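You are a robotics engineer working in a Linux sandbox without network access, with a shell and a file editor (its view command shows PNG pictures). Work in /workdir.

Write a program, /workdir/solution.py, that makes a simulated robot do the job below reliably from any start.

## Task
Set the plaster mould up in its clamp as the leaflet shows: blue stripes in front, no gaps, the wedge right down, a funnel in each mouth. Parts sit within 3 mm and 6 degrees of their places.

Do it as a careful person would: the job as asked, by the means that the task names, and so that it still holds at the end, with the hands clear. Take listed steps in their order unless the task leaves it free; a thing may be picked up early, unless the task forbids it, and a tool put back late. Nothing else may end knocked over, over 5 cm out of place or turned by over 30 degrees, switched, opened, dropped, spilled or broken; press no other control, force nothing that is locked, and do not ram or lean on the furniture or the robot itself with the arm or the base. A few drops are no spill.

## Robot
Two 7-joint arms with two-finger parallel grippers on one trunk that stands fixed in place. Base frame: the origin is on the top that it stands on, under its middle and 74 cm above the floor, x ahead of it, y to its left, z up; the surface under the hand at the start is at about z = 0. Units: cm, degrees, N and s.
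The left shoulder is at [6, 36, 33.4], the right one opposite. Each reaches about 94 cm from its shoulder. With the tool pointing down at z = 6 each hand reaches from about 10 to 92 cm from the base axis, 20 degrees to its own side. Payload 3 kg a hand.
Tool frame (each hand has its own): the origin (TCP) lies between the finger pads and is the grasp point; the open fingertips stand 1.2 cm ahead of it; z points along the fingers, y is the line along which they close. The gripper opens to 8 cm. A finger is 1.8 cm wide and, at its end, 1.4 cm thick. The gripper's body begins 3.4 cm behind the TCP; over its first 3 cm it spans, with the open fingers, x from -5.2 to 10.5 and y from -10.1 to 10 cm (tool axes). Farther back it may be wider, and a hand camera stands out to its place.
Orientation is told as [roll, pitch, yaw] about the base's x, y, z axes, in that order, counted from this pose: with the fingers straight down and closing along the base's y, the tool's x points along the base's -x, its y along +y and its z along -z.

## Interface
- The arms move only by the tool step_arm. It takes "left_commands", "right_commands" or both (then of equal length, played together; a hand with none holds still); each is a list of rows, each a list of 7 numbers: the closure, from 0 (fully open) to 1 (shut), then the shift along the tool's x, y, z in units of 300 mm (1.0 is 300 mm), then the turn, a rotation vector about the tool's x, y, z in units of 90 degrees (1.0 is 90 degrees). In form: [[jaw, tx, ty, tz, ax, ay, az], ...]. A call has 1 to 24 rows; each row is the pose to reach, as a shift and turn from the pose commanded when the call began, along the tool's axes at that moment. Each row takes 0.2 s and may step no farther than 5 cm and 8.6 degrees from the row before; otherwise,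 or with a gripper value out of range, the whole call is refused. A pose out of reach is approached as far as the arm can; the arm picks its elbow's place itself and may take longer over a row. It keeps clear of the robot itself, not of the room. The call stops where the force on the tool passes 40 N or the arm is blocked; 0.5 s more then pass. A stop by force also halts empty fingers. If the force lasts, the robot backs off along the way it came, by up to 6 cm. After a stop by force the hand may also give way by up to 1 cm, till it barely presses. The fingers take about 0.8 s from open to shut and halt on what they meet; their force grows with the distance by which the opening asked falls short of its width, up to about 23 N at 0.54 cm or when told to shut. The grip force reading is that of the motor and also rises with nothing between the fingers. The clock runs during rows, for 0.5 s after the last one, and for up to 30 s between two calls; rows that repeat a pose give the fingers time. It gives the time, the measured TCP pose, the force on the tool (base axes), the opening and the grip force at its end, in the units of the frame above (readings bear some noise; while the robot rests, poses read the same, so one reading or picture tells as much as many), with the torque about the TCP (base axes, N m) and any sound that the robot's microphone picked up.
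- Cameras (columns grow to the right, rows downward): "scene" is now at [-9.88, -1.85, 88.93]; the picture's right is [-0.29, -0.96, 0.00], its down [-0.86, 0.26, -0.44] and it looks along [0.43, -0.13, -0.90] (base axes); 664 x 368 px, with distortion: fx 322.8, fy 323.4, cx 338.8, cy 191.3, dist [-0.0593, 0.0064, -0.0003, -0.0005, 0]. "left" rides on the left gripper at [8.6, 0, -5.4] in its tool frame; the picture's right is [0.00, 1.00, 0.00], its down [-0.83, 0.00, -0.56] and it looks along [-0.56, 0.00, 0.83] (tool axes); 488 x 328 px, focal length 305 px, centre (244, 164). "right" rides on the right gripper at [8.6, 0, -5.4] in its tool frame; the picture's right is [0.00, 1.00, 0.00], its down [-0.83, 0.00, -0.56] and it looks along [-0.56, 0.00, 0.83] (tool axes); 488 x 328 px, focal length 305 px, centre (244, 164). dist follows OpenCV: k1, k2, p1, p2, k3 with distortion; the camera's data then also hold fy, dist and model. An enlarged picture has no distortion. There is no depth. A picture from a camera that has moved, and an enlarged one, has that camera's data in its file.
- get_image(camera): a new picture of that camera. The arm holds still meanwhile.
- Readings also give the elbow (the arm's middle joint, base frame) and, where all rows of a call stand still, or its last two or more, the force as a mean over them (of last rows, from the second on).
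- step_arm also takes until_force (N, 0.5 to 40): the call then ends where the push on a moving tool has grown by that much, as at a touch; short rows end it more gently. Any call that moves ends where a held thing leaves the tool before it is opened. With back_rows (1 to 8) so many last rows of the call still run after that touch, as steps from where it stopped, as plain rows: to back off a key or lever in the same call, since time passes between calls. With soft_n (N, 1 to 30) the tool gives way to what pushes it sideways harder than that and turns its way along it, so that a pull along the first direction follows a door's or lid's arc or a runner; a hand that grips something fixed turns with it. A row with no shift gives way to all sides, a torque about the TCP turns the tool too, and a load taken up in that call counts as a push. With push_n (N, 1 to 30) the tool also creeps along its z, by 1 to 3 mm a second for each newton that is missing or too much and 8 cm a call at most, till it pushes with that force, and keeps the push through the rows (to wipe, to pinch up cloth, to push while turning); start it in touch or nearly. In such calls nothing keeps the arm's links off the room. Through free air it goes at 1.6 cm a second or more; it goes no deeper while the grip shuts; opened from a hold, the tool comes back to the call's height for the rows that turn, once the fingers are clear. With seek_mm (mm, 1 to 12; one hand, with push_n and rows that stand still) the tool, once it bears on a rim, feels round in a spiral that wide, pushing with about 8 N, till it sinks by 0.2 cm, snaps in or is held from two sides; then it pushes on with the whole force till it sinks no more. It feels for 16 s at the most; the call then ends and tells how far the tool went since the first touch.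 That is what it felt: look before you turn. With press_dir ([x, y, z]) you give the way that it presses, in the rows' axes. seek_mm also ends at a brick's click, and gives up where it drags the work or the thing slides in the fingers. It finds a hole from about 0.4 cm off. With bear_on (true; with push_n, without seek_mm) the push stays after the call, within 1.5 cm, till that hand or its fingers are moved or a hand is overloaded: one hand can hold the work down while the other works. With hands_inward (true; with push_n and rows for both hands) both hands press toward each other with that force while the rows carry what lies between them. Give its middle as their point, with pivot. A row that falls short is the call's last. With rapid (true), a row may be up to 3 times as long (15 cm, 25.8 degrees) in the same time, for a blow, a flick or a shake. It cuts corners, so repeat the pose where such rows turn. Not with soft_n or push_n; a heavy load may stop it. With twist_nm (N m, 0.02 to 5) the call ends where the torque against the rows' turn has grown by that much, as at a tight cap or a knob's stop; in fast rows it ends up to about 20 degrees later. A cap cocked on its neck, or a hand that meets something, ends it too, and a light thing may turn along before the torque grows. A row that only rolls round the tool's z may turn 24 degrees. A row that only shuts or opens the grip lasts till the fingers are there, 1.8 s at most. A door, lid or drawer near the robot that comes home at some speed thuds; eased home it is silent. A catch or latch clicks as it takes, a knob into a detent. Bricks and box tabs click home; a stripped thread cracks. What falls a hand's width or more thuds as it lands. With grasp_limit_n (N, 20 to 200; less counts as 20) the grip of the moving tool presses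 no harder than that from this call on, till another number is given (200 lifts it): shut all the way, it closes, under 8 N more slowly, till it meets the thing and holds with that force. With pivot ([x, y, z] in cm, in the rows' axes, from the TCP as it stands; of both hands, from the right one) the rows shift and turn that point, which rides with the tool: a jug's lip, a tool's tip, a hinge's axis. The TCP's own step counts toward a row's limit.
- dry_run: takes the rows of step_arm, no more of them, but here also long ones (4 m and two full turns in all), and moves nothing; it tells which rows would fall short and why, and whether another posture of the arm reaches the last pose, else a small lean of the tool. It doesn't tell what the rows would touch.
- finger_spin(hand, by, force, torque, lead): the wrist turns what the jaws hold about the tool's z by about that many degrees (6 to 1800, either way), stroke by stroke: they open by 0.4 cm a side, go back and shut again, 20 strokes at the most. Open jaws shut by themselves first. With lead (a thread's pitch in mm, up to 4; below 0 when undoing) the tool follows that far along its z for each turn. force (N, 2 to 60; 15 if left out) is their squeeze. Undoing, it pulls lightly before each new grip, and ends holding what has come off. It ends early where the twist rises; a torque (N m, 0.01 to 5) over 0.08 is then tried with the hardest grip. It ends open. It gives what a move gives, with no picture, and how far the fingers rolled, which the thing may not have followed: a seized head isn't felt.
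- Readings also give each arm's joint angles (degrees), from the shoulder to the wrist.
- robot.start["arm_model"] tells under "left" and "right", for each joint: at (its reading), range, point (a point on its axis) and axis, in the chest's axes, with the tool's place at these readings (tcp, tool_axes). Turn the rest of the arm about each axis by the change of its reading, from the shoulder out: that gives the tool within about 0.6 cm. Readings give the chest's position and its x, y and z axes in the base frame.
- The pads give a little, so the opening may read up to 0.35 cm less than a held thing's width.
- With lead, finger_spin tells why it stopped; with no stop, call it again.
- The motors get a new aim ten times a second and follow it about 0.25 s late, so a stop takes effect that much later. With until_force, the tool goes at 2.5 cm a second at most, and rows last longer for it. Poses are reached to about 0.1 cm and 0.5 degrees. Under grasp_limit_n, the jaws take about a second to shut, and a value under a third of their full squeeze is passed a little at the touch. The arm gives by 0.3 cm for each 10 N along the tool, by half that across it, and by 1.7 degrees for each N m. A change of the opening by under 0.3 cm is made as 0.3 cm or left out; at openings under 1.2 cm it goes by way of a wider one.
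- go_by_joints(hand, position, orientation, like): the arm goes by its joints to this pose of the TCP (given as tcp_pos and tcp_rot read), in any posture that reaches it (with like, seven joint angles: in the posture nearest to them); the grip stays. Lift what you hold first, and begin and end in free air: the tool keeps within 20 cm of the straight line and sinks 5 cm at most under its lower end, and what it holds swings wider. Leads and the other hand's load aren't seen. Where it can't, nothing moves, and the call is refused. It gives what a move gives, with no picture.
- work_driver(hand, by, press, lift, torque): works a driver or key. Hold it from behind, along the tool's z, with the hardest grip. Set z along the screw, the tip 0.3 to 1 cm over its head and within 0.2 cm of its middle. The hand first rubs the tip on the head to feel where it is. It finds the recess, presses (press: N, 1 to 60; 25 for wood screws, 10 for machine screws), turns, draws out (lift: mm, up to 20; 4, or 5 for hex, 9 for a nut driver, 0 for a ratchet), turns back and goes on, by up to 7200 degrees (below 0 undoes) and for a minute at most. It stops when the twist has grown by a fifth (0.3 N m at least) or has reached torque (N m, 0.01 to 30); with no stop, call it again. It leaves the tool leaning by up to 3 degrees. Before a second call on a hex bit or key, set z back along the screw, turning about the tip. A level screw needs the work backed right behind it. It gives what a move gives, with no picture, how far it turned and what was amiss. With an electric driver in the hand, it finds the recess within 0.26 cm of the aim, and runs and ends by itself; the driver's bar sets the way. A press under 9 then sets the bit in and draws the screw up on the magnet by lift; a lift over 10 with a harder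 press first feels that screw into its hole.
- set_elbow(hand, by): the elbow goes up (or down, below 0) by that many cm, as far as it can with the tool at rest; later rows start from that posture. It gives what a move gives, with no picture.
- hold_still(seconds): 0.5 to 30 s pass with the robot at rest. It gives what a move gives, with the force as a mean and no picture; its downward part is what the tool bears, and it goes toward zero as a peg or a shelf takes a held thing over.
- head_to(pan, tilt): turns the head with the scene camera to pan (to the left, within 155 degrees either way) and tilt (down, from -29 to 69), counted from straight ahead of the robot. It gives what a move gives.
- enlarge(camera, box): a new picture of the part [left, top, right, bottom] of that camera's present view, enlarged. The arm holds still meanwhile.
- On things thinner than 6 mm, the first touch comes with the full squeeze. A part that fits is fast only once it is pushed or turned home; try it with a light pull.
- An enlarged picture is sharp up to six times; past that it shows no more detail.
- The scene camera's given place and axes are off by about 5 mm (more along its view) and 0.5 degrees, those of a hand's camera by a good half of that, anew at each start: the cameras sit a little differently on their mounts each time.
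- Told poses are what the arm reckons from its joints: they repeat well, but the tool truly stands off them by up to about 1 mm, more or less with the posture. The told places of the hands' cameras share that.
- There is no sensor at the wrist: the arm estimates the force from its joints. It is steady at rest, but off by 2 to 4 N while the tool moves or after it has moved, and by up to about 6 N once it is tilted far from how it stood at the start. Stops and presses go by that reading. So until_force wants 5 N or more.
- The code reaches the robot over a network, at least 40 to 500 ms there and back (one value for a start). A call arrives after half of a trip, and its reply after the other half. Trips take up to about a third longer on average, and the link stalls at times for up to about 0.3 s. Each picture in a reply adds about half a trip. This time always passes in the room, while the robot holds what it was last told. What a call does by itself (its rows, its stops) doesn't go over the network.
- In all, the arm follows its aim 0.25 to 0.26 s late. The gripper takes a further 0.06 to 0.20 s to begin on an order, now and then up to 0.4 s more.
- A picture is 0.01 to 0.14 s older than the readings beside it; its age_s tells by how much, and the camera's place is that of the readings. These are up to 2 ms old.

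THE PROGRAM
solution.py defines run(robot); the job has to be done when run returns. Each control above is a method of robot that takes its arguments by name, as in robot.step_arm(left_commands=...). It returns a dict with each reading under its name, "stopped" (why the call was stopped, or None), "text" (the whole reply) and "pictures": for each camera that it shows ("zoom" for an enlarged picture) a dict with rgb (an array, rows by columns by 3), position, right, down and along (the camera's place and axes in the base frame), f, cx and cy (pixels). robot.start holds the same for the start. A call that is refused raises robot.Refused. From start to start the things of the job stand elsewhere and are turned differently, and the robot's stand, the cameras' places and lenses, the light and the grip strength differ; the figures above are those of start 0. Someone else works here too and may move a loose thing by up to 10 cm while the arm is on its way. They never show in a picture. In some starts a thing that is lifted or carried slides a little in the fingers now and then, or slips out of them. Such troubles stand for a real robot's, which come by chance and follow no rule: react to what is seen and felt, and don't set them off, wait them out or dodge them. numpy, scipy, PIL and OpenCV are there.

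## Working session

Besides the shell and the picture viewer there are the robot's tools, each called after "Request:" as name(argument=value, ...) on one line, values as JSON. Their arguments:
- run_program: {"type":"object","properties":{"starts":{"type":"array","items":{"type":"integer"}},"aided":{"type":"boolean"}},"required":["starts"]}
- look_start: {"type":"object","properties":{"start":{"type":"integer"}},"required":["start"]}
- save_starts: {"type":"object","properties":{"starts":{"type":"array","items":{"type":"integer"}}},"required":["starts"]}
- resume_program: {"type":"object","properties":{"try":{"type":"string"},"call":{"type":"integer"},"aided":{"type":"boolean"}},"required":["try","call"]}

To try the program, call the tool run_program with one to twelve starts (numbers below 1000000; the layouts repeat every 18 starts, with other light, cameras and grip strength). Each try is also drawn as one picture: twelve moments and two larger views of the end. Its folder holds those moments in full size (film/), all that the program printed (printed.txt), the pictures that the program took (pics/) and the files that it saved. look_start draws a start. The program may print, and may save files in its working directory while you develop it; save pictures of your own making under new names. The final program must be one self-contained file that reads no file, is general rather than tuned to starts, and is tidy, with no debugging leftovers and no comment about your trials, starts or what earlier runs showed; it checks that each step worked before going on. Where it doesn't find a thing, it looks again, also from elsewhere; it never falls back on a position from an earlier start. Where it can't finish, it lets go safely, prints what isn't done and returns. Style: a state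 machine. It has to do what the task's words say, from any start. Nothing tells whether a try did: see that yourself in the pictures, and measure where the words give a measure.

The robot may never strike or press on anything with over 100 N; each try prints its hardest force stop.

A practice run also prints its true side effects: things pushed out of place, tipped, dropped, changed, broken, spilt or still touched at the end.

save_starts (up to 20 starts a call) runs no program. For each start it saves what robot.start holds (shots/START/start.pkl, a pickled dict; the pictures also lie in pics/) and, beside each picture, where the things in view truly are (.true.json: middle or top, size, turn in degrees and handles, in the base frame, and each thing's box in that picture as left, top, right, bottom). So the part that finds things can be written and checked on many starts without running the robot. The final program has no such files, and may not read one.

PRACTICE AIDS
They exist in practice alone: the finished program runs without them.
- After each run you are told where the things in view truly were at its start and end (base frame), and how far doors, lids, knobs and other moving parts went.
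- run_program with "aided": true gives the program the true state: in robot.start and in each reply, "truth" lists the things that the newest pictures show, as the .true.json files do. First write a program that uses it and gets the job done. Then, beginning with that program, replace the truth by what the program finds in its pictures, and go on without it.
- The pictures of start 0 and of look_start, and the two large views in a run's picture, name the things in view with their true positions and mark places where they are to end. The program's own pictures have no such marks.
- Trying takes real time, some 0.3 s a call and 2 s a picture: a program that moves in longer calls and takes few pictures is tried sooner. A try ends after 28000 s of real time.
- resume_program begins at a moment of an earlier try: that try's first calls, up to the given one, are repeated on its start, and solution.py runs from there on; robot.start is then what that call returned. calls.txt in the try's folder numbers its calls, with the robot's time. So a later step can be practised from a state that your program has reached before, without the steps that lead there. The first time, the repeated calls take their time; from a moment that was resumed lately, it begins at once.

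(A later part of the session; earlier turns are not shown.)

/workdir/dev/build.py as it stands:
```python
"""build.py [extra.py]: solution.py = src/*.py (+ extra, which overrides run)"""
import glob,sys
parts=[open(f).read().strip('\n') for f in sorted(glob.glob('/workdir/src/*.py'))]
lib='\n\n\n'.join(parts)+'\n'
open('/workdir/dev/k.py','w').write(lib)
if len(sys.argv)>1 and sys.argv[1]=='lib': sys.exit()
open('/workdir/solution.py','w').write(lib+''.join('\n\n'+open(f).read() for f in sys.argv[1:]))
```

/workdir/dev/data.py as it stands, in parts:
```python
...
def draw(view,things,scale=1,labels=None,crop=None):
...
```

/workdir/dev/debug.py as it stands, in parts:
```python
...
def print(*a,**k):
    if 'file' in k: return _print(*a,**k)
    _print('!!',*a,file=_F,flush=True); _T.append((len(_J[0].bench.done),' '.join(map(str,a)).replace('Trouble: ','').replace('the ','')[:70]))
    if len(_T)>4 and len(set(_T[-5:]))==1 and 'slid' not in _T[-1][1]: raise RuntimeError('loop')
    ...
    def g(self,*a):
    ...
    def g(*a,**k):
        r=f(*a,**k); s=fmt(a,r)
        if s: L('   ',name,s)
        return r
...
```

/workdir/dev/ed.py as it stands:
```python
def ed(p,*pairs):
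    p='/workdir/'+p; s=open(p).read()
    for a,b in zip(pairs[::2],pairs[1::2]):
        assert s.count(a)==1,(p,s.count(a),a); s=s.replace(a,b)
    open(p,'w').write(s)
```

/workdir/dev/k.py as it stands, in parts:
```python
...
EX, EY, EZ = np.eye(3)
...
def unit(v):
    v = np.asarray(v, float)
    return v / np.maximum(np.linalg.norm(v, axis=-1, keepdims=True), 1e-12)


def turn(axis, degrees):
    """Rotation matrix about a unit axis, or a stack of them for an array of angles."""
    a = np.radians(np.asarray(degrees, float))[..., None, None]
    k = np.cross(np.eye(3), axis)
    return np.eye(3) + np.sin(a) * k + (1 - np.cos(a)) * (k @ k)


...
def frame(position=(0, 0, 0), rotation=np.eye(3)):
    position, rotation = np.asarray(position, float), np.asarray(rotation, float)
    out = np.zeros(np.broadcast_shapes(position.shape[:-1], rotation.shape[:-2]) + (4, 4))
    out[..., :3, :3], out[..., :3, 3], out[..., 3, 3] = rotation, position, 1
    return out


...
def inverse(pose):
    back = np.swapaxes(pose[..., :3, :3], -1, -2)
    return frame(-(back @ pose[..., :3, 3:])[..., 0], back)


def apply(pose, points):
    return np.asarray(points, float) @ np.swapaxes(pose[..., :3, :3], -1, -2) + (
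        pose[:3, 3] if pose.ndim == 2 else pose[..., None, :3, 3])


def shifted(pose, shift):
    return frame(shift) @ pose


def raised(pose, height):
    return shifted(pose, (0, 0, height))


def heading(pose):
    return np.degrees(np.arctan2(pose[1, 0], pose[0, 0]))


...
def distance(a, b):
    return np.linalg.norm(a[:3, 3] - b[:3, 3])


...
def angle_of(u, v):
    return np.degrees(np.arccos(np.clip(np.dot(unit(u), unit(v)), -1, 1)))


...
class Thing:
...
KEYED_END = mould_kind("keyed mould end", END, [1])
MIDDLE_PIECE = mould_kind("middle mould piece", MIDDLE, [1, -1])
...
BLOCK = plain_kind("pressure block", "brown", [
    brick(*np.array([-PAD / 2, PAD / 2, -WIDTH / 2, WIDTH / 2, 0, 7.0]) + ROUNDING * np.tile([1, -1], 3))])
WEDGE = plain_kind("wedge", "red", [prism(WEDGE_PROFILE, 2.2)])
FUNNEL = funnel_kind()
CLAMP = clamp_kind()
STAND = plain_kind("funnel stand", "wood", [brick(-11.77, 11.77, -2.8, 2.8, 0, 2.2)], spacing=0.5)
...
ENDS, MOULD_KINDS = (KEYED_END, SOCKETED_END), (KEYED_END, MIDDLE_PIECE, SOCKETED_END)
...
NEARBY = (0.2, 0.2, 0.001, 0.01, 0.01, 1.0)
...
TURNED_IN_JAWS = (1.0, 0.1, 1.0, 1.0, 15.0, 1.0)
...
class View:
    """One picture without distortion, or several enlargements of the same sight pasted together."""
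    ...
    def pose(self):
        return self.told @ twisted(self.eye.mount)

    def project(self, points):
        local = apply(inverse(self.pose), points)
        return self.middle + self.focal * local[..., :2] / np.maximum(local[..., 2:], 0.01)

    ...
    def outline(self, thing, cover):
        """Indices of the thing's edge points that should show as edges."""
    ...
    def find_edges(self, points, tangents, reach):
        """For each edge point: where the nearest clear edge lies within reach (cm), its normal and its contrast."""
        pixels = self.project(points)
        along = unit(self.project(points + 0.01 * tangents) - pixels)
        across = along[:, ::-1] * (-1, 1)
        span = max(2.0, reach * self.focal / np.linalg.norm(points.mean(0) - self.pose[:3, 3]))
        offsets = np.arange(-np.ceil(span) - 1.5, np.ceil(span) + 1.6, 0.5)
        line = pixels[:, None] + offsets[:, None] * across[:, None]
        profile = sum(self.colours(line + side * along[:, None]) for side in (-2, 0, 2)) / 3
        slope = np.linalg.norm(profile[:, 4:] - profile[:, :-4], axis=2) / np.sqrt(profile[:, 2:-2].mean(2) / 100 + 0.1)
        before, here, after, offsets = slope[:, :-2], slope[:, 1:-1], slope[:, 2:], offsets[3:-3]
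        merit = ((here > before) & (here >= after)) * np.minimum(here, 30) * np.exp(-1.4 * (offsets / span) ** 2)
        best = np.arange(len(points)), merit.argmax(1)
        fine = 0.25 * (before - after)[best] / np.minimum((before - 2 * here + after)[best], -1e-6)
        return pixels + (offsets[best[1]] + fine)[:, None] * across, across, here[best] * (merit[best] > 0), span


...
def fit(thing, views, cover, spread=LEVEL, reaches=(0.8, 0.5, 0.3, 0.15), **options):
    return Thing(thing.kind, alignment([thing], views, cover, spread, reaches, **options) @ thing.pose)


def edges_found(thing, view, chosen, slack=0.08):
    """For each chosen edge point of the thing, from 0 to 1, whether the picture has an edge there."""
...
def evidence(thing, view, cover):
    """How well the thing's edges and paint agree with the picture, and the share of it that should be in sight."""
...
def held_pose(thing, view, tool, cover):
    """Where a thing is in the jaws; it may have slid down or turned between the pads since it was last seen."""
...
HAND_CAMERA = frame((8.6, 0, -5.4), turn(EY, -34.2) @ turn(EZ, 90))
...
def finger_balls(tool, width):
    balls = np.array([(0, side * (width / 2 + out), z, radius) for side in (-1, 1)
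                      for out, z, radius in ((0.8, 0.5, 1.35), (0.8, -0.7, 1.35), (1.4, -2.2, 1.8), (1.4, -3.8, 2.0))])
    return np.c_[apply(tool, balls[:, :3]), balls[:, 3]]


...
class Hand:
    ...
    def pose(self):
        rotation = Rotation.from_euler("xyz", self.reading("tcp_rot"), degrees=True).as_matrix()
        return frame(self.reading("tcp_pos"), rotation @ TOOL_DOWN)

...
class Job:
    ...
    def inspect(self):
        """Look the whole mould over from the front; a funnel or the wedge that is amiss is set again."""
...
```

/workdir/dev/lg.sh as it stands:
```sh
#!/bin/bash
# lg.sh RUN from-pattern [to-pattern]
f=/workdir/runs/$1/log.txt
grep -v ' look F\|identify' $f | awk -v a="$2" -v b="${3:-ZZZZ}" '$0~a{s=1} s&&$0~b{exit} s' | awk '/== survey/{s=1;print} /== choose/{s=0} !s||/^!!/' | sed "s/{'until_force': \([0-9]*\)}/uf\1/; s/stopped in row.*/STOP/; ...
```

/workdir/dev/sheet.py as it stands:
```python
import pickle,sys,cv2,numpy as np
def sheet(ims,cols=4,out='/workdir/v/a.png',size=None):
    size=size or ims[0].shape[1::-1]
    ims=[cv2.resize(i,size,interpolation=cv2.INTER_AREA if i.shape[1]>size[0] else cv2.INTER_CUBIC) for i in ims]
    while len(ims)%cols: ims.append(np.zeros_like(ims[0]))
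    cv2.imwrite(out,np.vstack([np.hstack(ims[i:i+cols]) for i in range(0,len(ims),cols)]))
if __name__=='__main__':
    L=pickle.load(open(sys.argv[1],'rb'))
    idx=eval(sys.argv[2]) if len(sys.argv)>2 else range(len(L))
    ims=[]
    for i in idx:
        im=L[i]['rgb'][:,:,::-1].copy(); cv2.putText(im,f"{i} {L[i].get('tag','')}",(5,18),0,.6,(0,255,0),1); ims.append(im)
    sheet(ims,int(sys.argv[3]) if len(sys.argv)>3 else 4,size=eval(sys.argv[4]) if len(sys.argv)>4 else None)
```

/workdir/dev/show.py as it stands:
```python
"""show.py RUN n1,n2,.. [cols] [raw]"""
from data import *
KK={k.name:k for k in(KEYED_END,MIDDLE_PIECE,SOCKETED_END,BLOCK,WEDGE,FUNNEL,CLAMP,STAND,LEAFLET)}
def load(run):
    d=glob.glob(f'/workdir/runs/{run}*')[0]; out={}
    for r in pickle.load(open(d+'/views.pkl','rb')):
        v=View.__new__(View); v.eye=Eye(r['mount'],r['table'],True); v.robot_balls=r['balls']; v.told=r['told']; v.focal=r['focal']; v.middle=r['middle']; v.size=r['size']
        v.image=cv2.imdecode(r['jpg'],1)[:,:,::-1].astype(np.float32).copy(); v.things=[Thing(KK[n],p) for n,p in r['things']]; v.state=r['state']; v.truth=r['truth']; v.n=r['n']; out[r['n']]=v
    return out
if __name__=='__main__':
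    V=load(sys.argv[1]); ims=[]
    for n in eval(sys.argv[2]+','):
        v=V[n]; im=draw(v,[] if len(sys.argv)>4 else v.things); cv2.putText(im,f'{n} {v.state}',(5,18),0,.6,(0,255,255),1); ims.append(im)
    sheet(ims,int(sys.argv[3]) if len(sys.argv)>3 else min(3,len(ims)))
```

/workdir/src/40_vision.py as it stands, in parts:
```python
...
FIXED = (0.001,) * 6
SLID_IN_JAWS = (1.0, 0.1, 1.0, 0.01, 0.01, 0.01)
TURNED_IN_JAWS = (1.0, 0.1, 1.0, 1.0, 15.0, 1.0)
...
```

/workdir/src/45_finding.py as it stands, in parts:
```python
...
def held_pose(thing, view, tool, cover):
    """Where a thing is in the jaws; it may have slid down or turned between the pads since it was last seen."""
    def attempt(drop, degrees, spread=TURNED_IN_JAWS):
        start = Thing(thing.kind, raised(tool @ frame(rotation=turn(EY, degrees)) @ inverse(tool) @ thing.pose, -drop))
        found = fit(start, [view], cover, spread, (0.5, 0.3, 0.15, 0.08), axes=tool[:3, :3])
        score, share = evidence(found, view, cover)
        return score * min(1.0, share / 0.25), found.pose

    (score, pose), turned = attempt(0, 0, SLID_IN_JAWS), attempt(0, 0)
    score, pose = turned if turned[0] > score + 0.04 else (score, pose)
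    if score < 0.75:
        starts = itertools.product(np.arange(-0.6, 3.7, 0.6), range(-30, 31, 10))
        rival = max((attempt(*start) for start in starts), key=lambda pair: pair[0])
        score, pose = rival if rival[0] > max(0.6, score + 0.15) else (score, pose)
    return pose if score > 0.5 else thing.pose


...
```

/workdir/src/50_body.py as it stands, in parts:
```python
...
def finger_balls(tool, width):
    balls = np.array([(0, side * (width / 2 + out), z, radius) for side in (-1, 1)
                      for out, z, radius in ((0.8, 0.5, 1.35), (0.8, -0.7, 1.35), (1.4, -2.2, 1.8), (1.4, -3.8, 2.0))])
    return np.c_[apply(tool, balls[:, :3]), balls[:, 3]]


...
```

```bash
cd /workdir && dev/lg.sh 018_start5 'step8' | awk '/== grip/{s=1} s' | head -42 | cut -c1-120;  dev/lg.sh 018_start6 'step10' | awk '/== grip/{s=1} s' | head -20| cut -c1-120
```

```text
== grip #467
 #468 t862 step r [0 0 0] p[30.63,6.79,4.7] r[-0.4,15.0,115.3] F[0.2,0.2,-1.7] w3.42 
 #469 t864 step r [ 0.65 -0.02 -2.41] uf15 p[30.66,6.78,7.21] r[-0.4,15.0,115.3] F[-0.4,0.3,-2.2] w3.42 
 #470 t866 step r [ 1.68 -0.04 -6.28] p[30.65,6.81,13.73] r[-0.4,15.0,115.3] F[0.3,0.0,-2.8] w3.42 
== carry #470
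 hold d [ 0.42 0.08 -0.35] [-0. 0. -0.] ERR[ 0.01 -0.21 0.54] dyaw106.4 slip f tilt0
 #473 t869 go_b r 2.0 p[30.67,6.8,20.62] r[-0.4,15.0,115.3] F[1.1,-0.4,-1.5] w3.42 
 #474 t871 go_b r 3.0 p[39.51,-1.64,23.08] r[-0.1,15.1,90.0] F[0.5,0.1,-2.9] w3.42 
== lower #474
 hold d [-0.1 -0. 0.11] [-0. 0. -0.] ERR[-0.08 -0.17 0.4 ] dyaw107.0 slip f tilt0
 #477 t874 step r [-0.25 -0.07 -0.07] uf8 p[39.56,-1.33,23.08] r[-0.1,15.1,90.0] F[0.5,0.1,-3.3] w3.42 
 #478 t876 step r [-0.73 0. 2.81] uf8 p[39.53,-1.37,20.06] r[0.2,14.9,90.2] F[0.4,-0.7,-1.8] w3.42 
 hold d [-0.09 0. 0.07] [-0. 0. -0.] ERR[-0.06 -0.04 0.31] dyaw107.1 slip f tilt1
 #481 t879 step r [0.03 0.01 0.01] uf8 p[39.52,-1.37,20.08] r[0.2,14.8,90.2] F[0.4,-0.7,-1.6] w3.42 
 #482 t882 step r [-1.62 -0.01 6.23] uf8 p[39.5,-1.44,13.64] r[-0.3,15.0,90.0] F[-0.5,-0.3,-3.1] w3.42 
 hold d [ 0.18 -0.01 -0.14] [0. 0. 0.] ERR[-0.06 -0.25 0.46] dyaw107.1 slip f tilt0
 #485 t885 step r [-0.21 -0. -0.06] uf8 p[39.54,-1.25,13.69] r[0.1,15.2,90.2] F[-0.3,-0.4,-2.8] w3.42 
 #486 t888 step r [-0.83 0.03 2.94] uf8 p[39.57,-1.19,12.79] r[0.1,15.2,90.1] F[-0.1,0.4,-2.6] w3.42 STOP
!! Trouble: the funnel does not go down into its place.
== recover #486
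 #488 t891 step l [0 0 0] p[41.01,42.19,58.94] r[1.7,-4.7,-10.1] F[-0.8,-0.4,-1.2] w8.0 
 #489 t894 step r [ 1.37 0.01 -5.03] uf15 p[39.5,-1.23,18.02] r[0.1,15.2,90.1] F[1.0,-0.4,-2.0] w3.42 
== replan #489
 0s step8 right funnel[ 7.42 0.01 10.21][ 0.1 -0.3 75. ] final=True cost2.8 grasp[-0.01 0.32 3.29] z[ 0.07 -0.25 -0.97] 
== carry #489
 hold d [-0.15 0. 0.12] [0. 0. 0.] ERR[-0.07 -0.13 0.36] dyaw107.1 slip f tilt0
 #492 t897 go_b r 11.0 p[39.49,-1.24,22.68] r[0.1,15.2,90.1] F[1.2,-1.2,-1.9] w3.42 
== lower #492
 hold d [ 0.02 0. -0.02] [0. 0. 0.] ERR[-0.07 -0.15 0.34] dyaw107.1 slip f tilt0
 #495 t900 step r [ 0.15 -0.06 0.04] uf8 p[39.58,-1.34,22.67] r[0.0,14.7,90.1] F[0.9,-1.1,-1.9] w3.42 
 #496 t902 step r [-0.58 0.02 2.37] uf8 p[39.54,-1.47,20.2] r[0.1,15.1,90.1] F[1.0,1.2,-2.0] w3.42 
 hold d [-0.05 0. 0.04] [-0. 0. 0.] ERR[-0.05 -0.13 0.35] dyaw107.1 slip f tilt0
 #499 t905 step r [-0. 0.01 -0. ] uf8 p[39.55,-1.44,20.23] r[0.0,14.7,90.1] F[0.7,0.9,-2.1] w3.42 
 #500 t908 step r [-1.67 0.03 6.38] uf8 p[39.49,-1.45,13.57] r[-0.5,14.9,90.0] F[1.1,0.8,-2.3] w3.42 
 hold d [ 0.14 -0.01 -0.11] [ 0. 0. -0.] ERR[-0.04 -0.24 0.46] dyaw107.1 slip f tilt0
 #503 t911 step r [-0.2 0.03 -0.05] uf8 p[39.45,-1.24,13.58] r[0.1,14.8,90.1] F[0.3,0.0,-2.5] w3.42 
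 #504 t914 step r [-0.73 -0.05 2.79] uf8 p[39.49,-1.22,12.8] r[0.1,14.8,90.1] F[0.1,1.3,-1.4] w3.42 STOP
!! Trouble: the funnel does not go down into its place.
== recover #504
 #506 t917 step l [0 0 0] p[41.01,42.19,58.94] r[1.7,-4.7,-10.1] F[-1.0,-0.2,-1.0] w8.0 
 #507 t920 step r [ 1.33 0.01 -5.03] uf15 p[39.51,-1.22,18.01] r[0.1,14.8,90.1] F[0.8,-0.6,-1.7] w3.42 
== replan #507
== grip #575
 #576 t962 step l [0 0 0] p[28.03,-8.22,4.66] r[-0.2,4.6,164.7] F[1.2,-0.7,-0.8] w3.43 
 #577 t963 step l [ 0.2 -0.01 -2.49] uf15 p[28.0,-8.19,7.17] r[-0.2,4.6,164.7] F[0.7,0.1,-1.5] w3.43 
 #578 t965 step l [ 0.52 -0.02 -6.48] p[28.02,-8.19,13.67] r[-0.3,4.6,164.7] F[-0.4,-1.1,-0.2] w3.43 
== carry #578
 hold d [ 0.47 -0.03 -0.33] [0. 0. 0.] ERR[ 0.34 -0.08 0.42] dyaw-13.3 slip f tilt1
 #581 t969 go_b l 1.0 p[39.49,-10.19,22.97] r[-0.1,5.3,-105.1] F[-2.1,0.5,-3.0] w3.43 
== lower #581
 hold d [-0.15 0. 0.11] [-0. 0. -0.] ERR[0.04 0.11 0.33] dyaw-13.1 slip f tilt1
 #584 t971 step l [-0.29 0.05 -0.03] uf8 p[39.47,-10.45,22.96] r[0.0,4.8,-104.6] F[-0.3,1.0,-1.0] w3.43 
 #585 t973 step l [-0.27 -0.01 2.7 ] uf8 p[39.46,-10.49,20.31] r[0.0,4.7,-104.6] F[0.4,0.9,-0.5] w3.43 
 hold d [ 0.01 0. -0.01] [-0. 0. -0.] ERR[0.01 0.11 0.28] dyaw-13.6 slip f tilt0
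 #588 t975 step l [-0.04 -0.04 -0. ] uf8 p[39.38,-10.48,20.3] r[0.0,5.2,-104.6] F[-0.5,1.5,-0.4] w3.43 
 #589 t978 step l [-0.64 0.04 6.73] uf8 p[39.42,-10.57,13.54] r[0.0,5.2,-105.1] F[-0.4,1.5,-1.5] w3.43 
 hold d [-0.01 -0. 0.01] [-0. 0. -0.] ERR[0.12 0.14 0.28] dyaw-13.1 slip f tilt1
 #592 t981 step l [ 0.06 -0.05 0.01] uf8 p[39.39,-10.47,13.56] r[0.1,4.7,-104.6] F[-0.3,0.4,0.1] w3.43 
 #593 t983 step l [-0.24 0.05 2.78] uf8 p[39.43,-10.5,12.76] r[0.0,4.7,-104.6] F[0.8,0.5,-0.2] w3.43 STOP
!! Trouble: the funnel does not go down into its place.
== recover #593
 #595 t988 step l [ 0.43 0. -5.22] uf15 p[39.44,-10.48,18.02] r[0.0,5.2,-104.6] F[-1.5,0.6,-2.0] w3.43 
```

```bash
cd /workdir/dev && cat > t4.py <<'E'
from show import *
ims=[]
for run,ns in(('018_start5',(466,472,484)),('018_start6',(574,580,591))):
    V=load(run)
    for n in ns:
        if n not in V: n=min(V,key=lambda k:abs(k-n))
        v=V[n]; tool=v.told@inverse(HAND_CAMERA)
        c=[x for x in v.truth if 'funnel' in x['name'] and 'stand' not in x['name']]; x=min(c,key=lambda x:np.linalg.norm(x['centre']-tool[:3,3]))
        t=Thing(FUNNEL,frame(np.array(x['centre'])-(0,0,2.0)))
        im=v.image[:,:,::-1].clip(0,255).astype('uint8').copy(); S=3; im=cv2.resize(im,None,fx=S,fy=S,interpolation=cv2.INTER_CUBIC)
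        ch=v.outline(t,[])
        for p in v.project(apply(t.pose,FUNNEL.shape.points[ch])): cv2.circle(im,tuple((p*S).astype(int).tolist()),2,(255,0,255),-1)
        ims.append(im[150*S:,150*S:340*S]); print(x)
cv2.imwrite('/workdir/v/a.png',np.vstack([np.hstack(ims[:3]),np.hstack(ims[3:])])[::1])
E
python3 t4.py | head -2
```

```text
{'name': 'slip funnel', 'centre': [30.7, 6.7, 2.9], 'size': [3.5, 3.5, 4.0], 'yaw': -96.0, 'tilt': 0, 'foot_top_z': [0.9, 4.9]}
{'name': 'slip funnel', 'centre': [30.7, 6.7, 11.9], 'size': [3.5, 3.5, 4.0], 'yaw': -96.0, 'tilt': 0, 'foot_top_z': [9.9, 13.9]}
```

View /workdir/v/a.png

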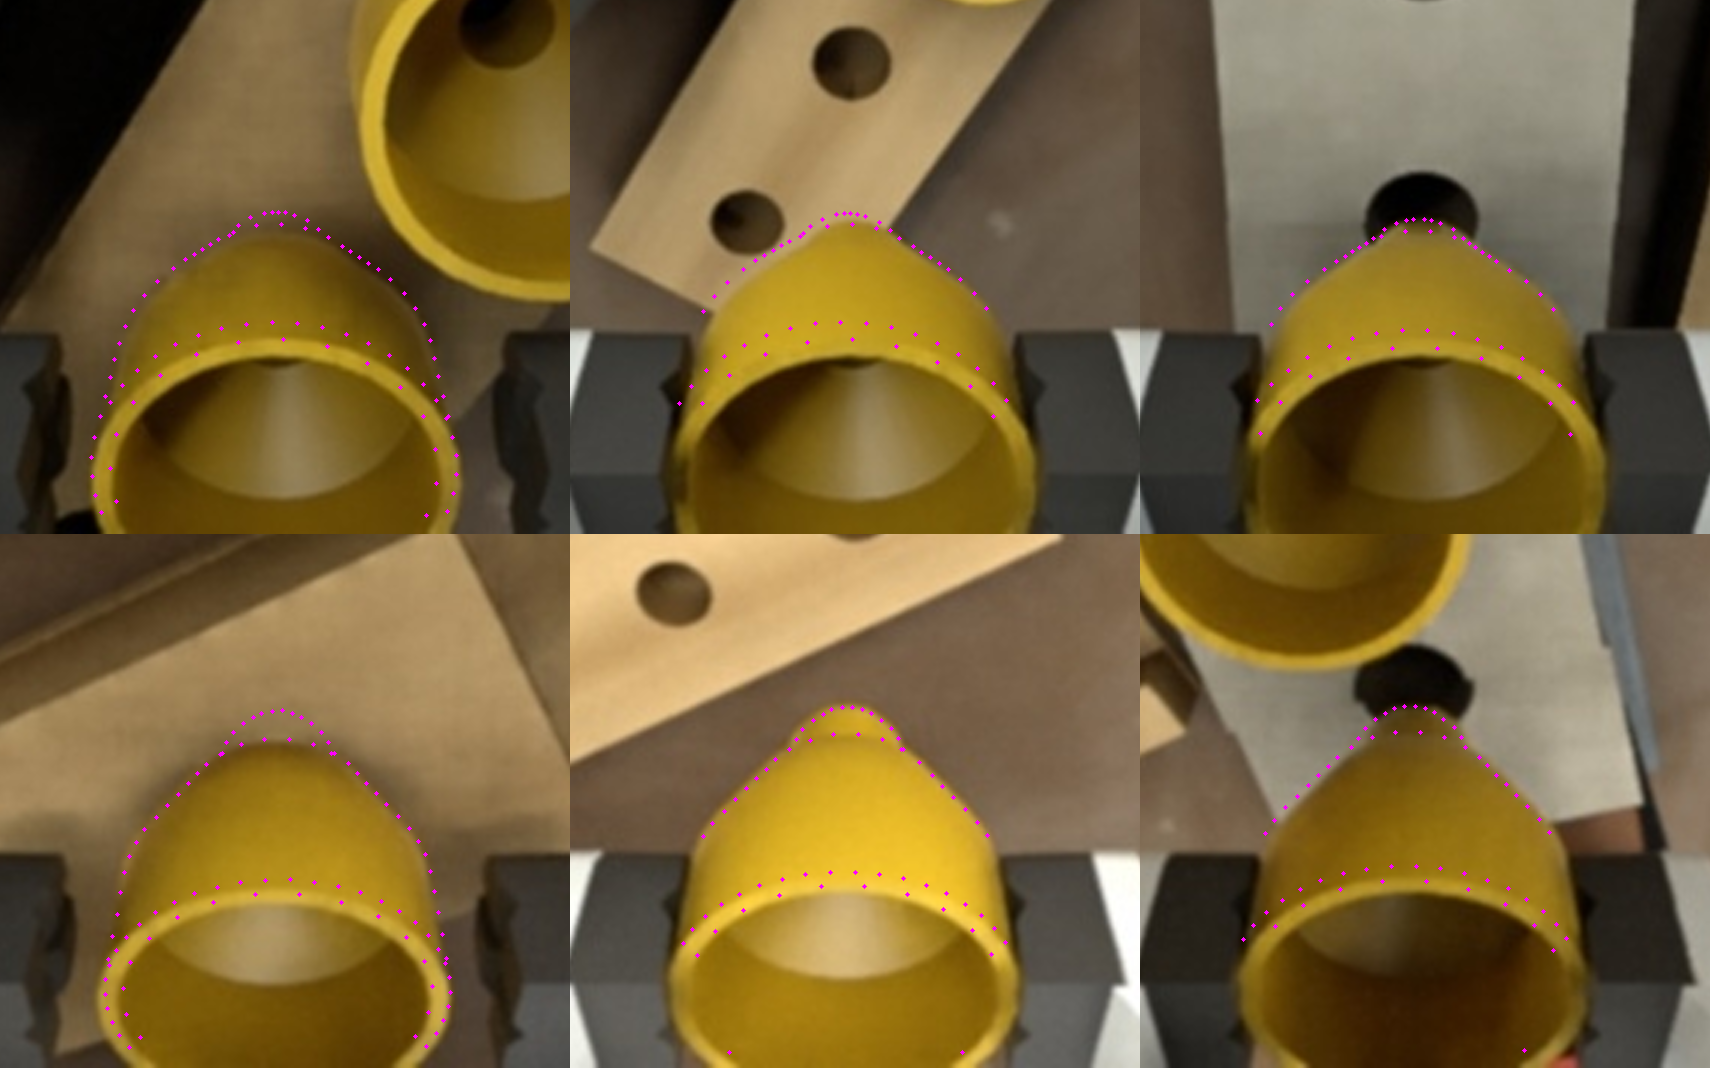

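```bash
cd /workdir/dev && sed -n 1,200p data.py | grep -n "def truth_thing" -A22; cat > h2.py <<'E'
from show import *
import k
def cases(runs,kinds):
    for run in runs:
        for n,v in load(run).items():
            if v.state!='check_hold' or not v.truth: continue
            tool=v.told@inverse(HAND_CAMERA)
            t=min(v.things,key=lambda t:np.linalg.norm(t.centre-tool[:3,3]))
            if t.kind not in kinds or np.linalg.norm(t.centre-tool[:3,3])>6 or t.pose[2,2]<.99: continue
            x=min(v.truth,key=lambda x:np.linalg.norm(x['centre']-t.centre))
            if x['tilt']>1 or np.linalg.norm(x['centre']-t.centre)>1.5: continue
            R=turn(EZ,heading(t.pose)); c=np.array(x['centre'])-(0.15*R[:,0] if t.kind in(KEYED_END,MIDDLE_PIECE) else 0)
            yield run,n,v,tool,Thing(t.kind,frame(c-R@t.kind.shape.centre,R)),[o for o in v.things if o is not t]
def test(f,kinds,runs,drop=0):
    E=[]
    for run,n,v,tool,T,cover in list(cases(runs,kinds))[::2]:
        p=f(Thing(T.kind,raised(T.pose,drop)),v,tool,cover); e=p[:3,3]-T.pose[:3,3]
        x=unit(tool[:3,0]*(1,1,0)); E.append((e@x,e@tool[:3,1],e[2],angle_of(p[:3,2],EZ)))
    E=np.array(E); print(f'{kinds[0].name[:8]} drop{drop} n{len(E)} mean',E.mean(0).round(2),'sd',E.std(0).round(2),'max',np.abs(E).max(0).round(2))
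RUNS=[f'018_start{i}/'[:-1] for i in(2,5,6,7,8)]
if __name__=='__main__':
    for kinds in([FUNNEL],[WEDGE],[BLOCK],MOULD_KINDS):
        for drop in eval(sys.argv[1]): test(held_pose,kinds,RUNS,drop)
E
python3 h2.py 0,
```

```text
6:def truth_thing(t):
7-    k=KN.get(t['name'])
8-    if k is None: return None
9-    R=turn(EZ,t['yaw']); c=k.shape.centre.copy()
10-    if k in(KEYED_END,MIDDLE_PIECE): c[0]+=.15
11-    if k is LEAFLET: c=np.array([0,9.65,13.25])
12-    if t['tilt']>5:
13-        if k is WEDGE: R=R@turn(EY,t['tilt'])
14-        else: return None
15-    return Thing(k,frame(np.array(t['centre'])-R@c,R))
16-def truths(L):
17-    d={}
18-    for p in L:
19-        for t in p['truth'] or []:
20-            if not any(n==t['name'] and np.linalg.norm(np.subtract(c,t['centre']))<1 for n,c in d): d[(t['name'],tuple(t['centre']))]=t
21-    return list(d.values())
22-D0=pickle.load(open('/workdir/shots/10/start.pkl','rb'))
23-CH={h:Chain(D0['arm_model'][h],frame(D0['chest position'],np.transpose(D0['chest axes']))) for h in HANDS}
24-def balls_of(p):
25-    r=p['read'];out=[]
26-    for h in HANDS:
27-        T=frame(r[h+'_tcp_pos'],Rotation.from_euler('xyz',r[h+'_tcp_rot'],degrees=True).as_matrix()@TOOL_DOWN)
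28-        out+=[finger_balls(T,r[h+'_gripper_width']),arm_balls(CH[h],np.array(r[h+'_joint angles']))]
funnel drop0 n60 mean [0.18 0.01 0.29 0.  ] sd [0.11 0.05 0.11 0.  ] max [0.46 0.09 0.5  0.  ]
wedge drop0 n9 mean [-0.08  0.    0.05  0.  ] sd [0.04 0.06 0.05 0.  ] max [0.16 0.09 0.16 0.  ]
pressure drop0 n12 mean [ 0.04 -0.01  0.07  0.  ] sd [0.07 0.06 0.04 0.  ] max [0.14 0.14 0.16 0.  ]
keyed mo drop0 n56 mean [-0.04  0.    0.12  0.4 ] sd [0.4  0.05 0.15 2.95] max [ 2.97  0.11  1.17 22.3 ]
```

```bash
cd /workdir/dev && cat > h3.py <<'E'
from h2 import *
from collections import defaultdict
S=FUNNEL.shape; R=defaultdict(list)
for run,n,v,tool,T,cover in cases(RUNS,[FUNNEL]):
    v.robot_balls=v.robot_balls[:1]*0+(0,0,-100,1)
    ch=v.outline(T,[]); P=apply(T.pose,S.points[ch]); px,ac,con,span=v.find_edges(P,S.tangents[ch]@T.pose[:3,:3].T,0.15)
    d=((px-v.project(P))*ac).sum(1); loc=S.points[ch]; rad=unit(loc*(1,1,0)); g=((v.project(apply(T.pose,loc+0.01*rad))-v.project(P))*ac).sum(1)/0.01
    cam=unit(apply(inverse(T.pose),v.pose[:3,3])*(1,1,0)); ang=np.degrees(np.arccos(rad@cam))
    for i in range(len(ch)):
        if con[i]>12 and abs(g[i])>8: R[(round(float(np.hypot(*loc[i,:2])),1),round(float(loc[i,2])*2)/2,int(ang[i]//30)*30)].append(d[i]/g[i])
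for kk in sorted(R):
    if len(R[kk])>25: print(kk,len(R[kk]),np.round(np.percentile(R[kk],[25,50,75]),2))
for run,n,v,tool,T,cover in cases(RUNS,MOULD_KINDS):
    p=held_pose(T,v,tool,cover)
    if distance(p,T.pose)>0.35: print(run,n,distance(p,T.pose),evidence(T,v,cover))
E
python3 h3.py
```

```text
(0.5, 0.0, 0) 394 [-0.04 -0.01  0.04]
(0.5, 0.0, 30) 185 [-0.02  0.01  0.06]
(0.7, 0.0, 0) 35 [-0.09 -0.06 -0.01]
(0.7, 0.0, 30) 156 [-0.02  0.02  0.06]
(0.7, 0.5, 0) 55 [-0.07 -0.01  0.02]
(0.7, 0.5, 30) 251 [-0.06 -0.    0.03]
(0.7, 0.5, 60) 298 [-0.04  0.    0.03]
(1.1, 1.5, 0) 249 [-0.03  0.02  0.09]
(1.1, 1.5, 30) 287 [-0.05 -0.    0.03]
(1.2, 1.5, 30) 154 [-0.06 -0.01  0.03]
(1.2, 1.5, 60) 48 [-0.05 -0.02  0.02]
(1.3, 1.5, 30) 155 [-0.05 -0.02  0.03]
(1.3, 1.5, 60) 48 [-0.07 -0.01  0.03]
(1.4, 2.0, 30) 155 [-0.05 -0.01  0.03]
(1.4, 2.0, 60) 48 [-0.07 -0.01  0.03]
(1.6, 2.0, 0) 26 [-0.03  0.    0.02]
(1.6, 2.0, 30) 155 [-0.04 -0.    0.03]
(1.6, 2.0, 60) 48 [-0.08 -0.03  0.03]
(1.6, 4.0, 0) 452 [-0.09 -0.03  0.03]
(1.6, 4.0, 30) 458 [-0.07 -0.03  0.03]
(1.6, 4.0, 60) 474 [-0.05 -0.01  0.03]
(1.6, 4.0, 90) 352 [0.   0.05 0.08]
(1.6, 4.0, 120) 269 [0.07 0.11 0.15]
(1.6, 4.0, 150) 63 [0.07 0.11 0.17]
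(1.7, 2.5, 0) 83 [-0.06 -0.01  0.01]
(1.7, 2.5, 30) 532 [-0.07 -0.02  0.02]
(1.7, 2.5, 60) 524 [-0.05 -0.01  0.03]
(1.7, 4.0, 0) 625 [-0.15 -0.11 -0.07]
(1.7, 4.0, 30) 811 [-0.09 -0.05 -0.  ]
(1.7, 4.0, 60) 835 [-0.03  0.    0.03]
(1.7, 4.0, 90) 863 [-0.03  0.02  0.06]
(1.7, 4.0, 120) 417 [-0.08 -0.03  0.04]
(1.7, 4.0, 150) 112 [-0.07 -0.01  0.06]
(1.8, 2.5, 60) 232 [-0.03  0.01  0.04]
(1.8, 3.0, 60) 232 [-0.03  0.01  0.04]
(1.8, 3.5, 60) 464 [-0.02  0.01  0.04]
(1.8, 4.0, 60) 232 [-0.03 -0.01  0.02]
018_start2 204 3.1912799143302646 (np.float32(0.38839763), np.float64(0.8478442837468314))
```

```bash
cd /workdir/dev && cat > h4.py <<'E'
from h2 import *
import h2
def fb(tool,width):
    balls=np.array([(0,side*(width/2+r),z,r) for side in(-1,1) for z,r in((0.6,1.6),(-0.8,1.6),(-2.4,2.0),(-3.8,2.0))])
    return np.c_[apply(tool,balls[:,:3]),balls[:,3]]
oc=h2.cases
def cases2(runs,kinds):
    for c in oc(runs,kinds):
        v,tool=c[2],c[3]; b=v.robot_balls; i=0 if np.linalg.norm(b[0,:3]-tool[:3,3])<8 else 22
        w=np.linalg.norm(b[i,:3]-b[i+4,:3])-1.6; b[i:i+8]=fb(tool,w); yield c
def hp(thing,view,tool,cover):
    y=tool[:3,1]; x=unit(np.cross(y,EZ)); axes=np.transpose([x,y,np.cross(x,y)])
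    def attempt(drop,degrees,spread=TURNED_IN_JAWS):
        start=Thing(thing.kind,raised(tool@frame(rotation=turn(EY,degrees))@inverse(tool)@thing.pose,-drop))
        found=fit(start,[view],cover,spread,(0.5,0.3,0.15,0.08),axes=axes)
        score,share=evidence(found,view,cover)
        return score*min(1.0,share/0.25),found.pose
    (score,pose),turned=attempt(0,0,(SX,0.1,1,.01,.01,.01)),attempt(0,0)
    score,pose=turned if turned[0]>score+MG else (score,pose)
    if score<0.75:
        starts=itertools.product(np.arange(-0.6,3.7,0.6),range(-30,31,10))
        rival=max((attempt(*s) for s in starts),key=lambda p:p[0])
        score,pose=rival if rival[0]>max(0.6,score+0.15) else (score,pose)
    return pose if score>0.5 else thing.pose
h2.cases=cases2
for SX,MG in((1,.04),(.01,.04),(.01,.1)):
    print(SX,MG)
    for kinds in([FUNNEL],MOULD_KINDS): test(hp,kinds,RUNS)
E
python3 h4.py; python3 show.py 018_start2 197,200,204,208 4 2>&1 | tail -1; ../dev/lg.sh 018_start2 '#19[0-9]' '#212' | cut -c1-130
```

```text
1 0.04
funnel drop0 n60 mean [0.06 0.01 0.15 0.26] sd [0.06 0.05 0.05 0.65] max [0.22 0.09 0.3  2.07]
keyed mo drop0 n56 mean [0.01 0.   0.11 0.  ] sd [0.05 0.05 0.04 0.  ] max [0.12 0.11 0.22 0.  ]
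0.01 0.04
funnel drop0 n60 mean [0.02 0.01 0.12 0.19] sd [0.05 0.05 0.07 0.55] max [0.22 0.09 0.33 2.02]
keyed mo drop0 n56 mean [-0.    0.    0.1   0.01] sd [0.02 0.05 0.06 0.07] max [0.11 0.11 0.23 0.56]
0.01 0.1
funnel drop0 n60 mean [0.01 0.01 0.12 0.09] sd [0.04 0.05 0.07 0.38] max [0.22 0.09 0.33 2.01]
keyed mo drop0 n56 mean [0.  0.  0.1 0. ] sd [0.01 0.05 0.06 0.  ] max [0.02 0.11 0.23 0.  ]
KeyError: 197
 #190 t341 go_b l 2.0 p[36.7,-0.62,46.84] r[-0.3,-0.1,3.1] F[0.7,1.4,0.4] w7.6 
 #191 t343 go_b l 0.0 p[17.67,-21.75,16.59] r[0.1,25.3,-10.3] F[1.0,0.1,0.2] w7.6 
 #192 t344 step l [0 0 0] p[17.71,-21.74,16.64] r[0.0,25.2,-10.3] F[1.0,0.0,0.4] w7.6 
 #193 t345 step l [ 0.01 -0.01 -0.01] uf8 p[17.71,-21.74,16.63] r[0.0,25.2,-10.3] F[0.9,0.1,0.5] w7.6 
 agreement middle mould piece 0.96
 #196 t350 step l [-3.85 -0. 8.12] uf8 p[17.72,-21.81,7.59] r[0.0,25.3,-10.3] F[0.0,0.2,-0.9] w7.6 
 agreement middle mould piece 0.91
 #199 t352 step l [ 0.02 0.09 -0.04] uf8 p[17.72,-21.72,7.72] r[0.0,25.2,-10.2] F[0.5,0.0,-0.7] w7.6 
 middle[ 37.28 -21.71 -0.02][ 0.1 -0.2 -100.1] ERR[0.08 0. 0.06] dyaw-0.2 middle tilt0
== grip #199
 #200 t354 step l [0 0 0] p[17.77,-21.69,7.71] r[-0.3,25.1,-10.1] F[0.4,-0.3,0.0] w5.59 
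 #201 t356 step l [ 1.06 -0.01 -2.26] uf15 p[17.74,-21.66,10.19] r[-0.4,25.1,-10.1] F[-0.1,1.2,-1.9] w5.59 
 #202 t358 step l [ 2.76 -0.04 -5.89] p[17.75,-21.7,16.75] r[-0.4,25.2,-10.1] F[1.0,-0.2,-1.1] w5.59 
== carry #202
 hold d [-0.03 0.03 0.07] [-0. -0. 0.] ERR[0.07 0.01 0.06] dyaw0.1 middle tilt0
 #205 t362 go_b l 2.0 p[39.47,1.25,20.34] r[0.3,25.1,89.8] F[0.7,0.5,-2.0] w5.59 
== lower #205
 hold d [ 0.03 0. -0.03] [-0. -0. 0.] ERR[-0.07 0.04 0. ] dyaw-0.0 middle tilt0
 #208 t364 step l [-0.16 -0.05 -0.07] uf8 p[39.54,1.38,20.37] r[0.0,25.1,90.0] F[-0.2,0.6,-0.9] w5.59 
 #209 t366 step l [-1.08 0.03 2.26] uf8 p[39.49,1.45,17.83] r[0.0,25.1,90.0] F[-0.2,0.4,-0.7] w5.59 
 hold d [-0. -0. 0.] [-0. -0. 0.] ERR[-0.05 0.05 0.09] dyaw-0.0 middle tilt0
```

```bash
cd /workdir/dev && python3 - <<'E'
from ed import ed
ed('src/50_body.py','''    balls = np.array([(0, side * (width / 2 + out), z, radius) for side in (-1, 1)
                      for out, z, radius in ((0.8, 0.5, 1.35), (0.8, -0.7, 1.35), (1.4, -2.2, 1.8), (1.4, -3.8, 2.0))])''',
'''    balls = np.array([(0, side * (width / 2 + radius), z, radius) for side in (-1, 1)
                      for z, radius in ((0.6, 1.6), (-0.8, 1.6), (-2.4, 2.0), (-3.8, 2.0))])''')
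ed('src/40_vision.py','SLID_IN_JAWS = (1.0, 0.1','SLID_IN_JAWS = (0.03, 0.1')
ed('src/45_finding.py','axes=tool[:3, :3])','axes=axes)','''    (score, pose), turned =''','''    level = unit(np.cross(tool[:3, 1], EZ))
    axes = np.transpose([level, tool[:3, 1], np.cross(level, tool[:3, 1])])
    (score, pose), turned =''','score + 0.04','score + 0.06')
E
python3 build.py lib; for r in 018_start4 018_start14; do ./lg.sh $r 'step[04] ' | grep -B9 -m1 'has been moved' | cut -c1-130; done; grep -B3 'has been moved' ../runs/018_start{1,6}/log.txt | cut -c12-150; for r in 018_start4 018_start14; do grep -B2 -m1 'has been moved' ../runs/$r/log.txt | head -1|cut -c1-40; done
```

```text
== choose #228
 1s step4 right socket[-2.49 10.62 -0.03][ 0.1 0.1 -78.9] final=True cost2.1 grasp[0.5 0. 5.7] z[ 0.09 0. -1. ] x[ 1. -0. 0.09]
== approach #228
 #229 t396 go_b r 2.0 p[49.56,-31.98,14.71] r[0.0,5.2,11.3] F[0.1,-1.2,-1.0] w7.6 
 #230 t396 step r [0 0 0] p[49.56,-31.98,14.72] r[0.0,5.2,11.4] F[0.1,-1.2,-0.9] w7.6 
 #231 t397 step r [-0.04 0. 0.02] uf8 p[49.65,-31.94,14.69] r[-0.2,4.8,11.0] F[0.0,-0.7,-0.2] w7.6 
 agreement socketed mould end 0.84
 #234 t403 step r [-0.7 0.03 8.97] uf8 p[49.59,-31.96,5.72] r[-0.2,4.8,11.5] F[0.6,-0.4,0.8] w7.6 
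 agreement socketed mould end 0.40
!! Trouble: the socketed mould end has been moved.
== choose #58
 4s step0 left keyed [-8.05 4.24 0.07][ 0.1 -0.3 -34.5] final=True cost2.0 grasp[0.5 0. 5.7] z[ 0. 0. -1.] x[-1. 0. 0.]
== approach #58
 #59 t128 go_b l 3.0 p[38.46,13.32,14.78] r[0.3,-0.3,-124.6] F[0.1,2.2,-0.7] w7.99 
 #60 t129 step l [0 0 0] p[38.46,13.32,14.78] r[0.3,-0.3,-124.7] F[0.1,2.1,-0.8] w7.6 
 #61 t130 step l [-0. 0.01 0.01] uf8 p[38.47,13.32,14.78] r[-0.2,-0.6,-124.2] F[0.4,2.5,-0.8] w7.6 
 agreement keyed mould end 0.74
 #64 t136 step l [0.08 0.01 9.01] uf8 p[38.49,13.35,5.74] r[0.0,-0.5,-124.3] F[0.3,1.0,0.1] w7.6 
 agreement keyed mould end 0.06
!! Trouble: the keyed mould end has been moved.
_start1/log.txt-  #330 t568 step r [3.43 0.08 8.32] {'until_force': 8} p[37.3, 26.09, 2.43] r[0.0, -22.7, -0.2] F[1.9, -1.2, 1.0] w6.0  
_start1/log.txt-  #332 look F[ 1.8 -1.2  0.8] p[37.29 26.09  2.46]
_start1/log.txt-    agreement wedge 0.28
_start1/log.txt:!! Trouble: the wedge has been moved.

_start1/log.txt-  #426 t748 step l [0.72 0.08 9.04] {'until_force': 8} p[25.85, 11.63, 3.55] r[-0.3, -4.6, 121.0] F[1.4, 1.5, -0.1] w4.7  
_start1/log.txt-  #428 look F[ 1.3  1.4 -0.1] p[25.85 11.63  3.56]
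_start1/log.txt-    agreement funnel 0.00
_start1/log.txt:!! Trouble: the funnel has been moved.

_start6/log.txt-  #108 t202 step l [-0.88  0.06  8.96] {'until_force': 8} p[44.87, 28.68, 5.72] r[-0.4, 5.2, 30.0] F[-1.6, 1.7, -1.6] w7.59
_start6/log.txt-  #110 look F[-1.5  1.7 -1.7] p[44.86 28.67  5.74]
_start6/log.txt-    agreement middle mould piece 0.00
_start6/log.txt:!! Trouble: the middle mould piece has been moved.
  #236 look F[ 0.6 -0.3  0.7] p[ 49.57 -
  #66 look F[0.4 0.9 0.1] p[38.48 13.35 
```

```bash
cd /workdir/dev && cat > show2.py <<'E'
"""show2.py cols RUN:n1,n2 RUN:n ... [raw]"""
from show import *
ims=[]; raw=sys.argv[-1]=='raw'
for a in sys.argv[2:len(sys.argv)-raw]:
    run,ns=a.split(':'); V=load(run+'/' if False else run)
    for n in eval(ns+','):
        n=min(V,key=lambda k:abs(k-n)); v=V[n]; im=draw(v,[] if raw else v.things); cv2.putText(im,f'{run[4:]} {n} {v.state}',(5,18),0,.6,(0,255,255),1); ims.append(im)
sheet(ims,int(sys.argv[1]))
E
sed -i "s#d=glob.glob(f'/workdir/runs/{run}\*')\[0\]#d=sorted(glob.glob(f'/workdir/runs/{run}*'))[0]#" show.py; python3 show2.py 3 018_start4:236 018_start14:63,66 018_start1:332,428 018_start6:110
```

```text
(no output)
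```

View /workdir/v/a.png

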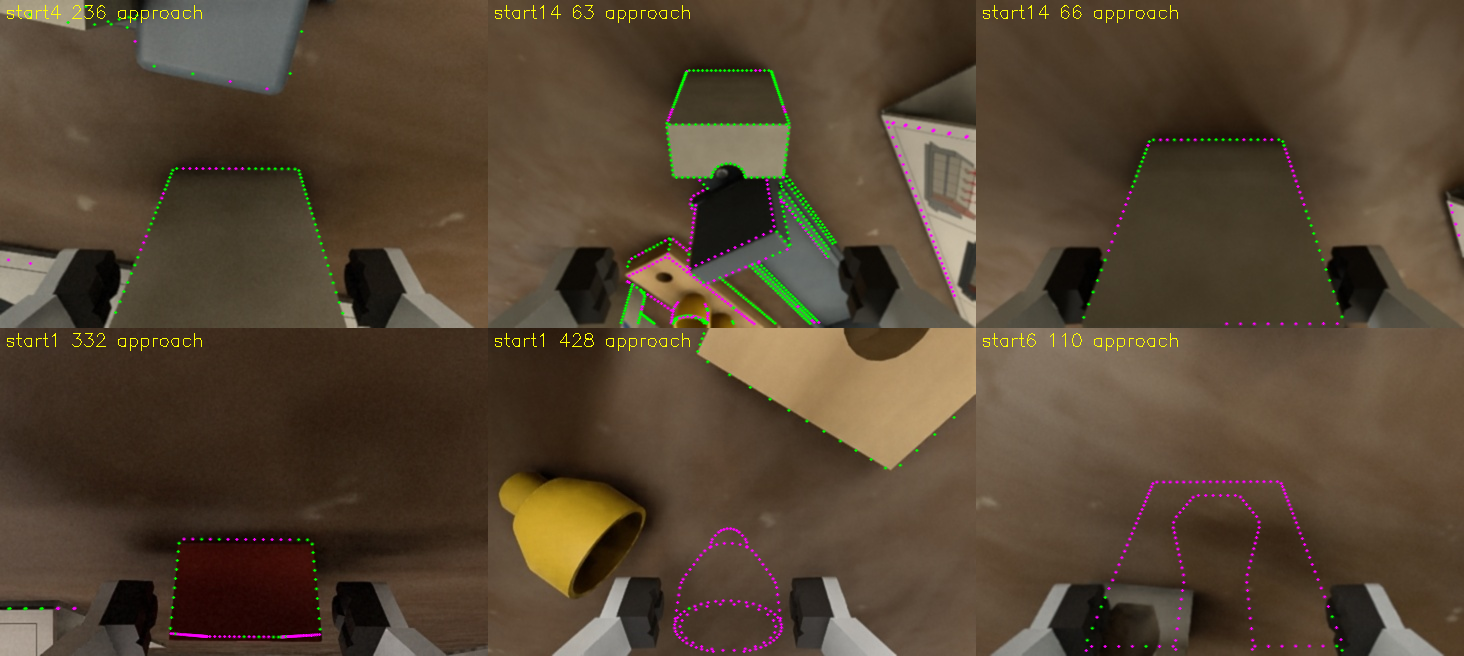

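```bash
cd /workdir/dev && cat > h5.py <<'E'
from h2 import *
import h2,k,re,inspect,textwrap
src=textwrap.dedent(inspect.getsource(View.find_edges))
def patch(W):
    s=src.replace("offsets = np.arange(-np.ceil(span) - 1.5, np.ceil(span) + 1.6, 0.5)",f"step = max(0.5, {W} * self.focal / np.linalg.norm(points.mean(0) - self.pose[:3, 3]))\n    offsets = step * np.arange(-np.ceil(span / step) - 3, np.ceil(span / step) + 3.5)").replace("fine = 0.25 *","fine = step / 2 *")
    d={}; exec(s,k.__dict__,d); View.find_edges=d['find_edges']
def fb(v,tool):
    b=v.robot_balls; i=0 if np.linalg.norm(b[0,:3]-tool[:3,3])<8 else 22
    if b[i,3]<1.5: w=np.linalg.norm(b[i,:3]-b[i+4,:3])-1.6; b[i:i+8]=finger_balls(tool,w)
A=[]
for run in[f'018_start{i}' for i in(1,2,4,5,6,7,8,12,14,16)]:
    for n,v in load(run).items():
        if v.state not in('approach','check_hold'): continue
        tool=v.told@inverse(HAND_CAMERA); t=min(v.things,key=lambda t:np.linalg.norm(t.centre-tool[:3,3]))
        if np.linalg.norm(t.centre-tool[:3,3])>6 or t.kind in(CLAMP,STAND): continue
        fb(v,tool); v.things=[o for o in v.things if np.linalg.norm(o.centre-t.centre)<25]; A.append((run,n,v,t))
A=[a for a in A if a[2].state=='approach']+[a for a in A if a[2].state!='approach'][::3]
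for W in(0,0.03,0.045):
    patch(W); S=[];N=[]
    for run,n,v,t in A:
        cov=[o for o in v.things if o is not t]; f=fit(t,[v],cov,NEARBY,(0.3,0.15)); S.append((edges_found(f,v,v.outline(f,cov)).mean(),evidence(f,v,cov)[0]))
        g=Thing(t.kind,shifted(t.pose,(1.2,1.2,0))); f=fit(g,[v],cov,NEARBY,(0.3,0.15)); N.append(evidence(f,v,cov)[0])
    S=np.array(S); print(W,len(S),'edges',np.nanpercentile(S[:,0],[2,5,10,25,50]).round(2),'evid',np.percentile(S[:,1],[2,5,10,25,50]).round(2),'null',np.percentile(N,[50,90,98]).round(2))
    print([(A[i][0][9:],A[i][1],*S[i].round(2).tolist()) for i in np.argsort(S[:,1])[:22:2]])
E
python3 h5.py 2>&1 | grep -v Warn
```

```text
0 244 edges [0.53 0.76 0.81 0.88 0.95] evid [0.23 0.43 0.78 0.87 0.94] null [0.15 0.3  0.47]
[('1', 428, 0.02, 0.0), ('14', 66, 0.47, 0.09), ('14', 158, 0.62, 0.13), ('4', 362, 0.82, 0.27), ('4', 404, 0.83, 0.32), ('4', 278, 0.83, 0.34), ('4', 236, 0.8, 0.4), ('12', 251, 0.62, 0.62), ('6', 172, 0.85, 0.73), ('16', 419, 0.74, 0.74), ('5', 70, 0.75, 0.75)]
0.03 244 edges [0.59 0.76 0.82 0.89 0.94] evid [0.27 0.46 0.78 0.88 0.94] null [0.2  0.34 0.51]
[('1', 428, 0.08, 0.0), ('14', 66, 0.55, 0.11), ('14', 158, 0.76, 0.18), ('14', 250, 0.59, 0.3), ('14', 204, 0.61, 0.32), ('4', 278, 0.88, 0.35), ('4', 236, 0.84, 0.43), ('12', 251, 0.68, 0.68), ('1', 500, 0.71, 0.71), ('1', 554, 0.73, 0.73), ('5', 70, 0.76, 0.76)]
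0.045 244 edges [0.55 0.68 0.73 0.84 0.92] evid [0.21 0.43 0.71 0.82 0.92] null [0.2  0.36 0.51]
[('1', 428, 0.1, 0.0), ('14', 66, 0.51, 0.09), ('14', 158, 0.7, 0.16), ('14', 250, 0.55, 0.28), ('14', 204, 0.56, 0.31), ('4', 320, 0.81, 0.36), ('4', 236, 0.77, 0.4), ('1', 500, 0.6, 0.6), ('1', 515, 0.66, 0.66), ('5', 382, 0.68, 0.68), ('5', 70, 0.69, 0.69)]
```

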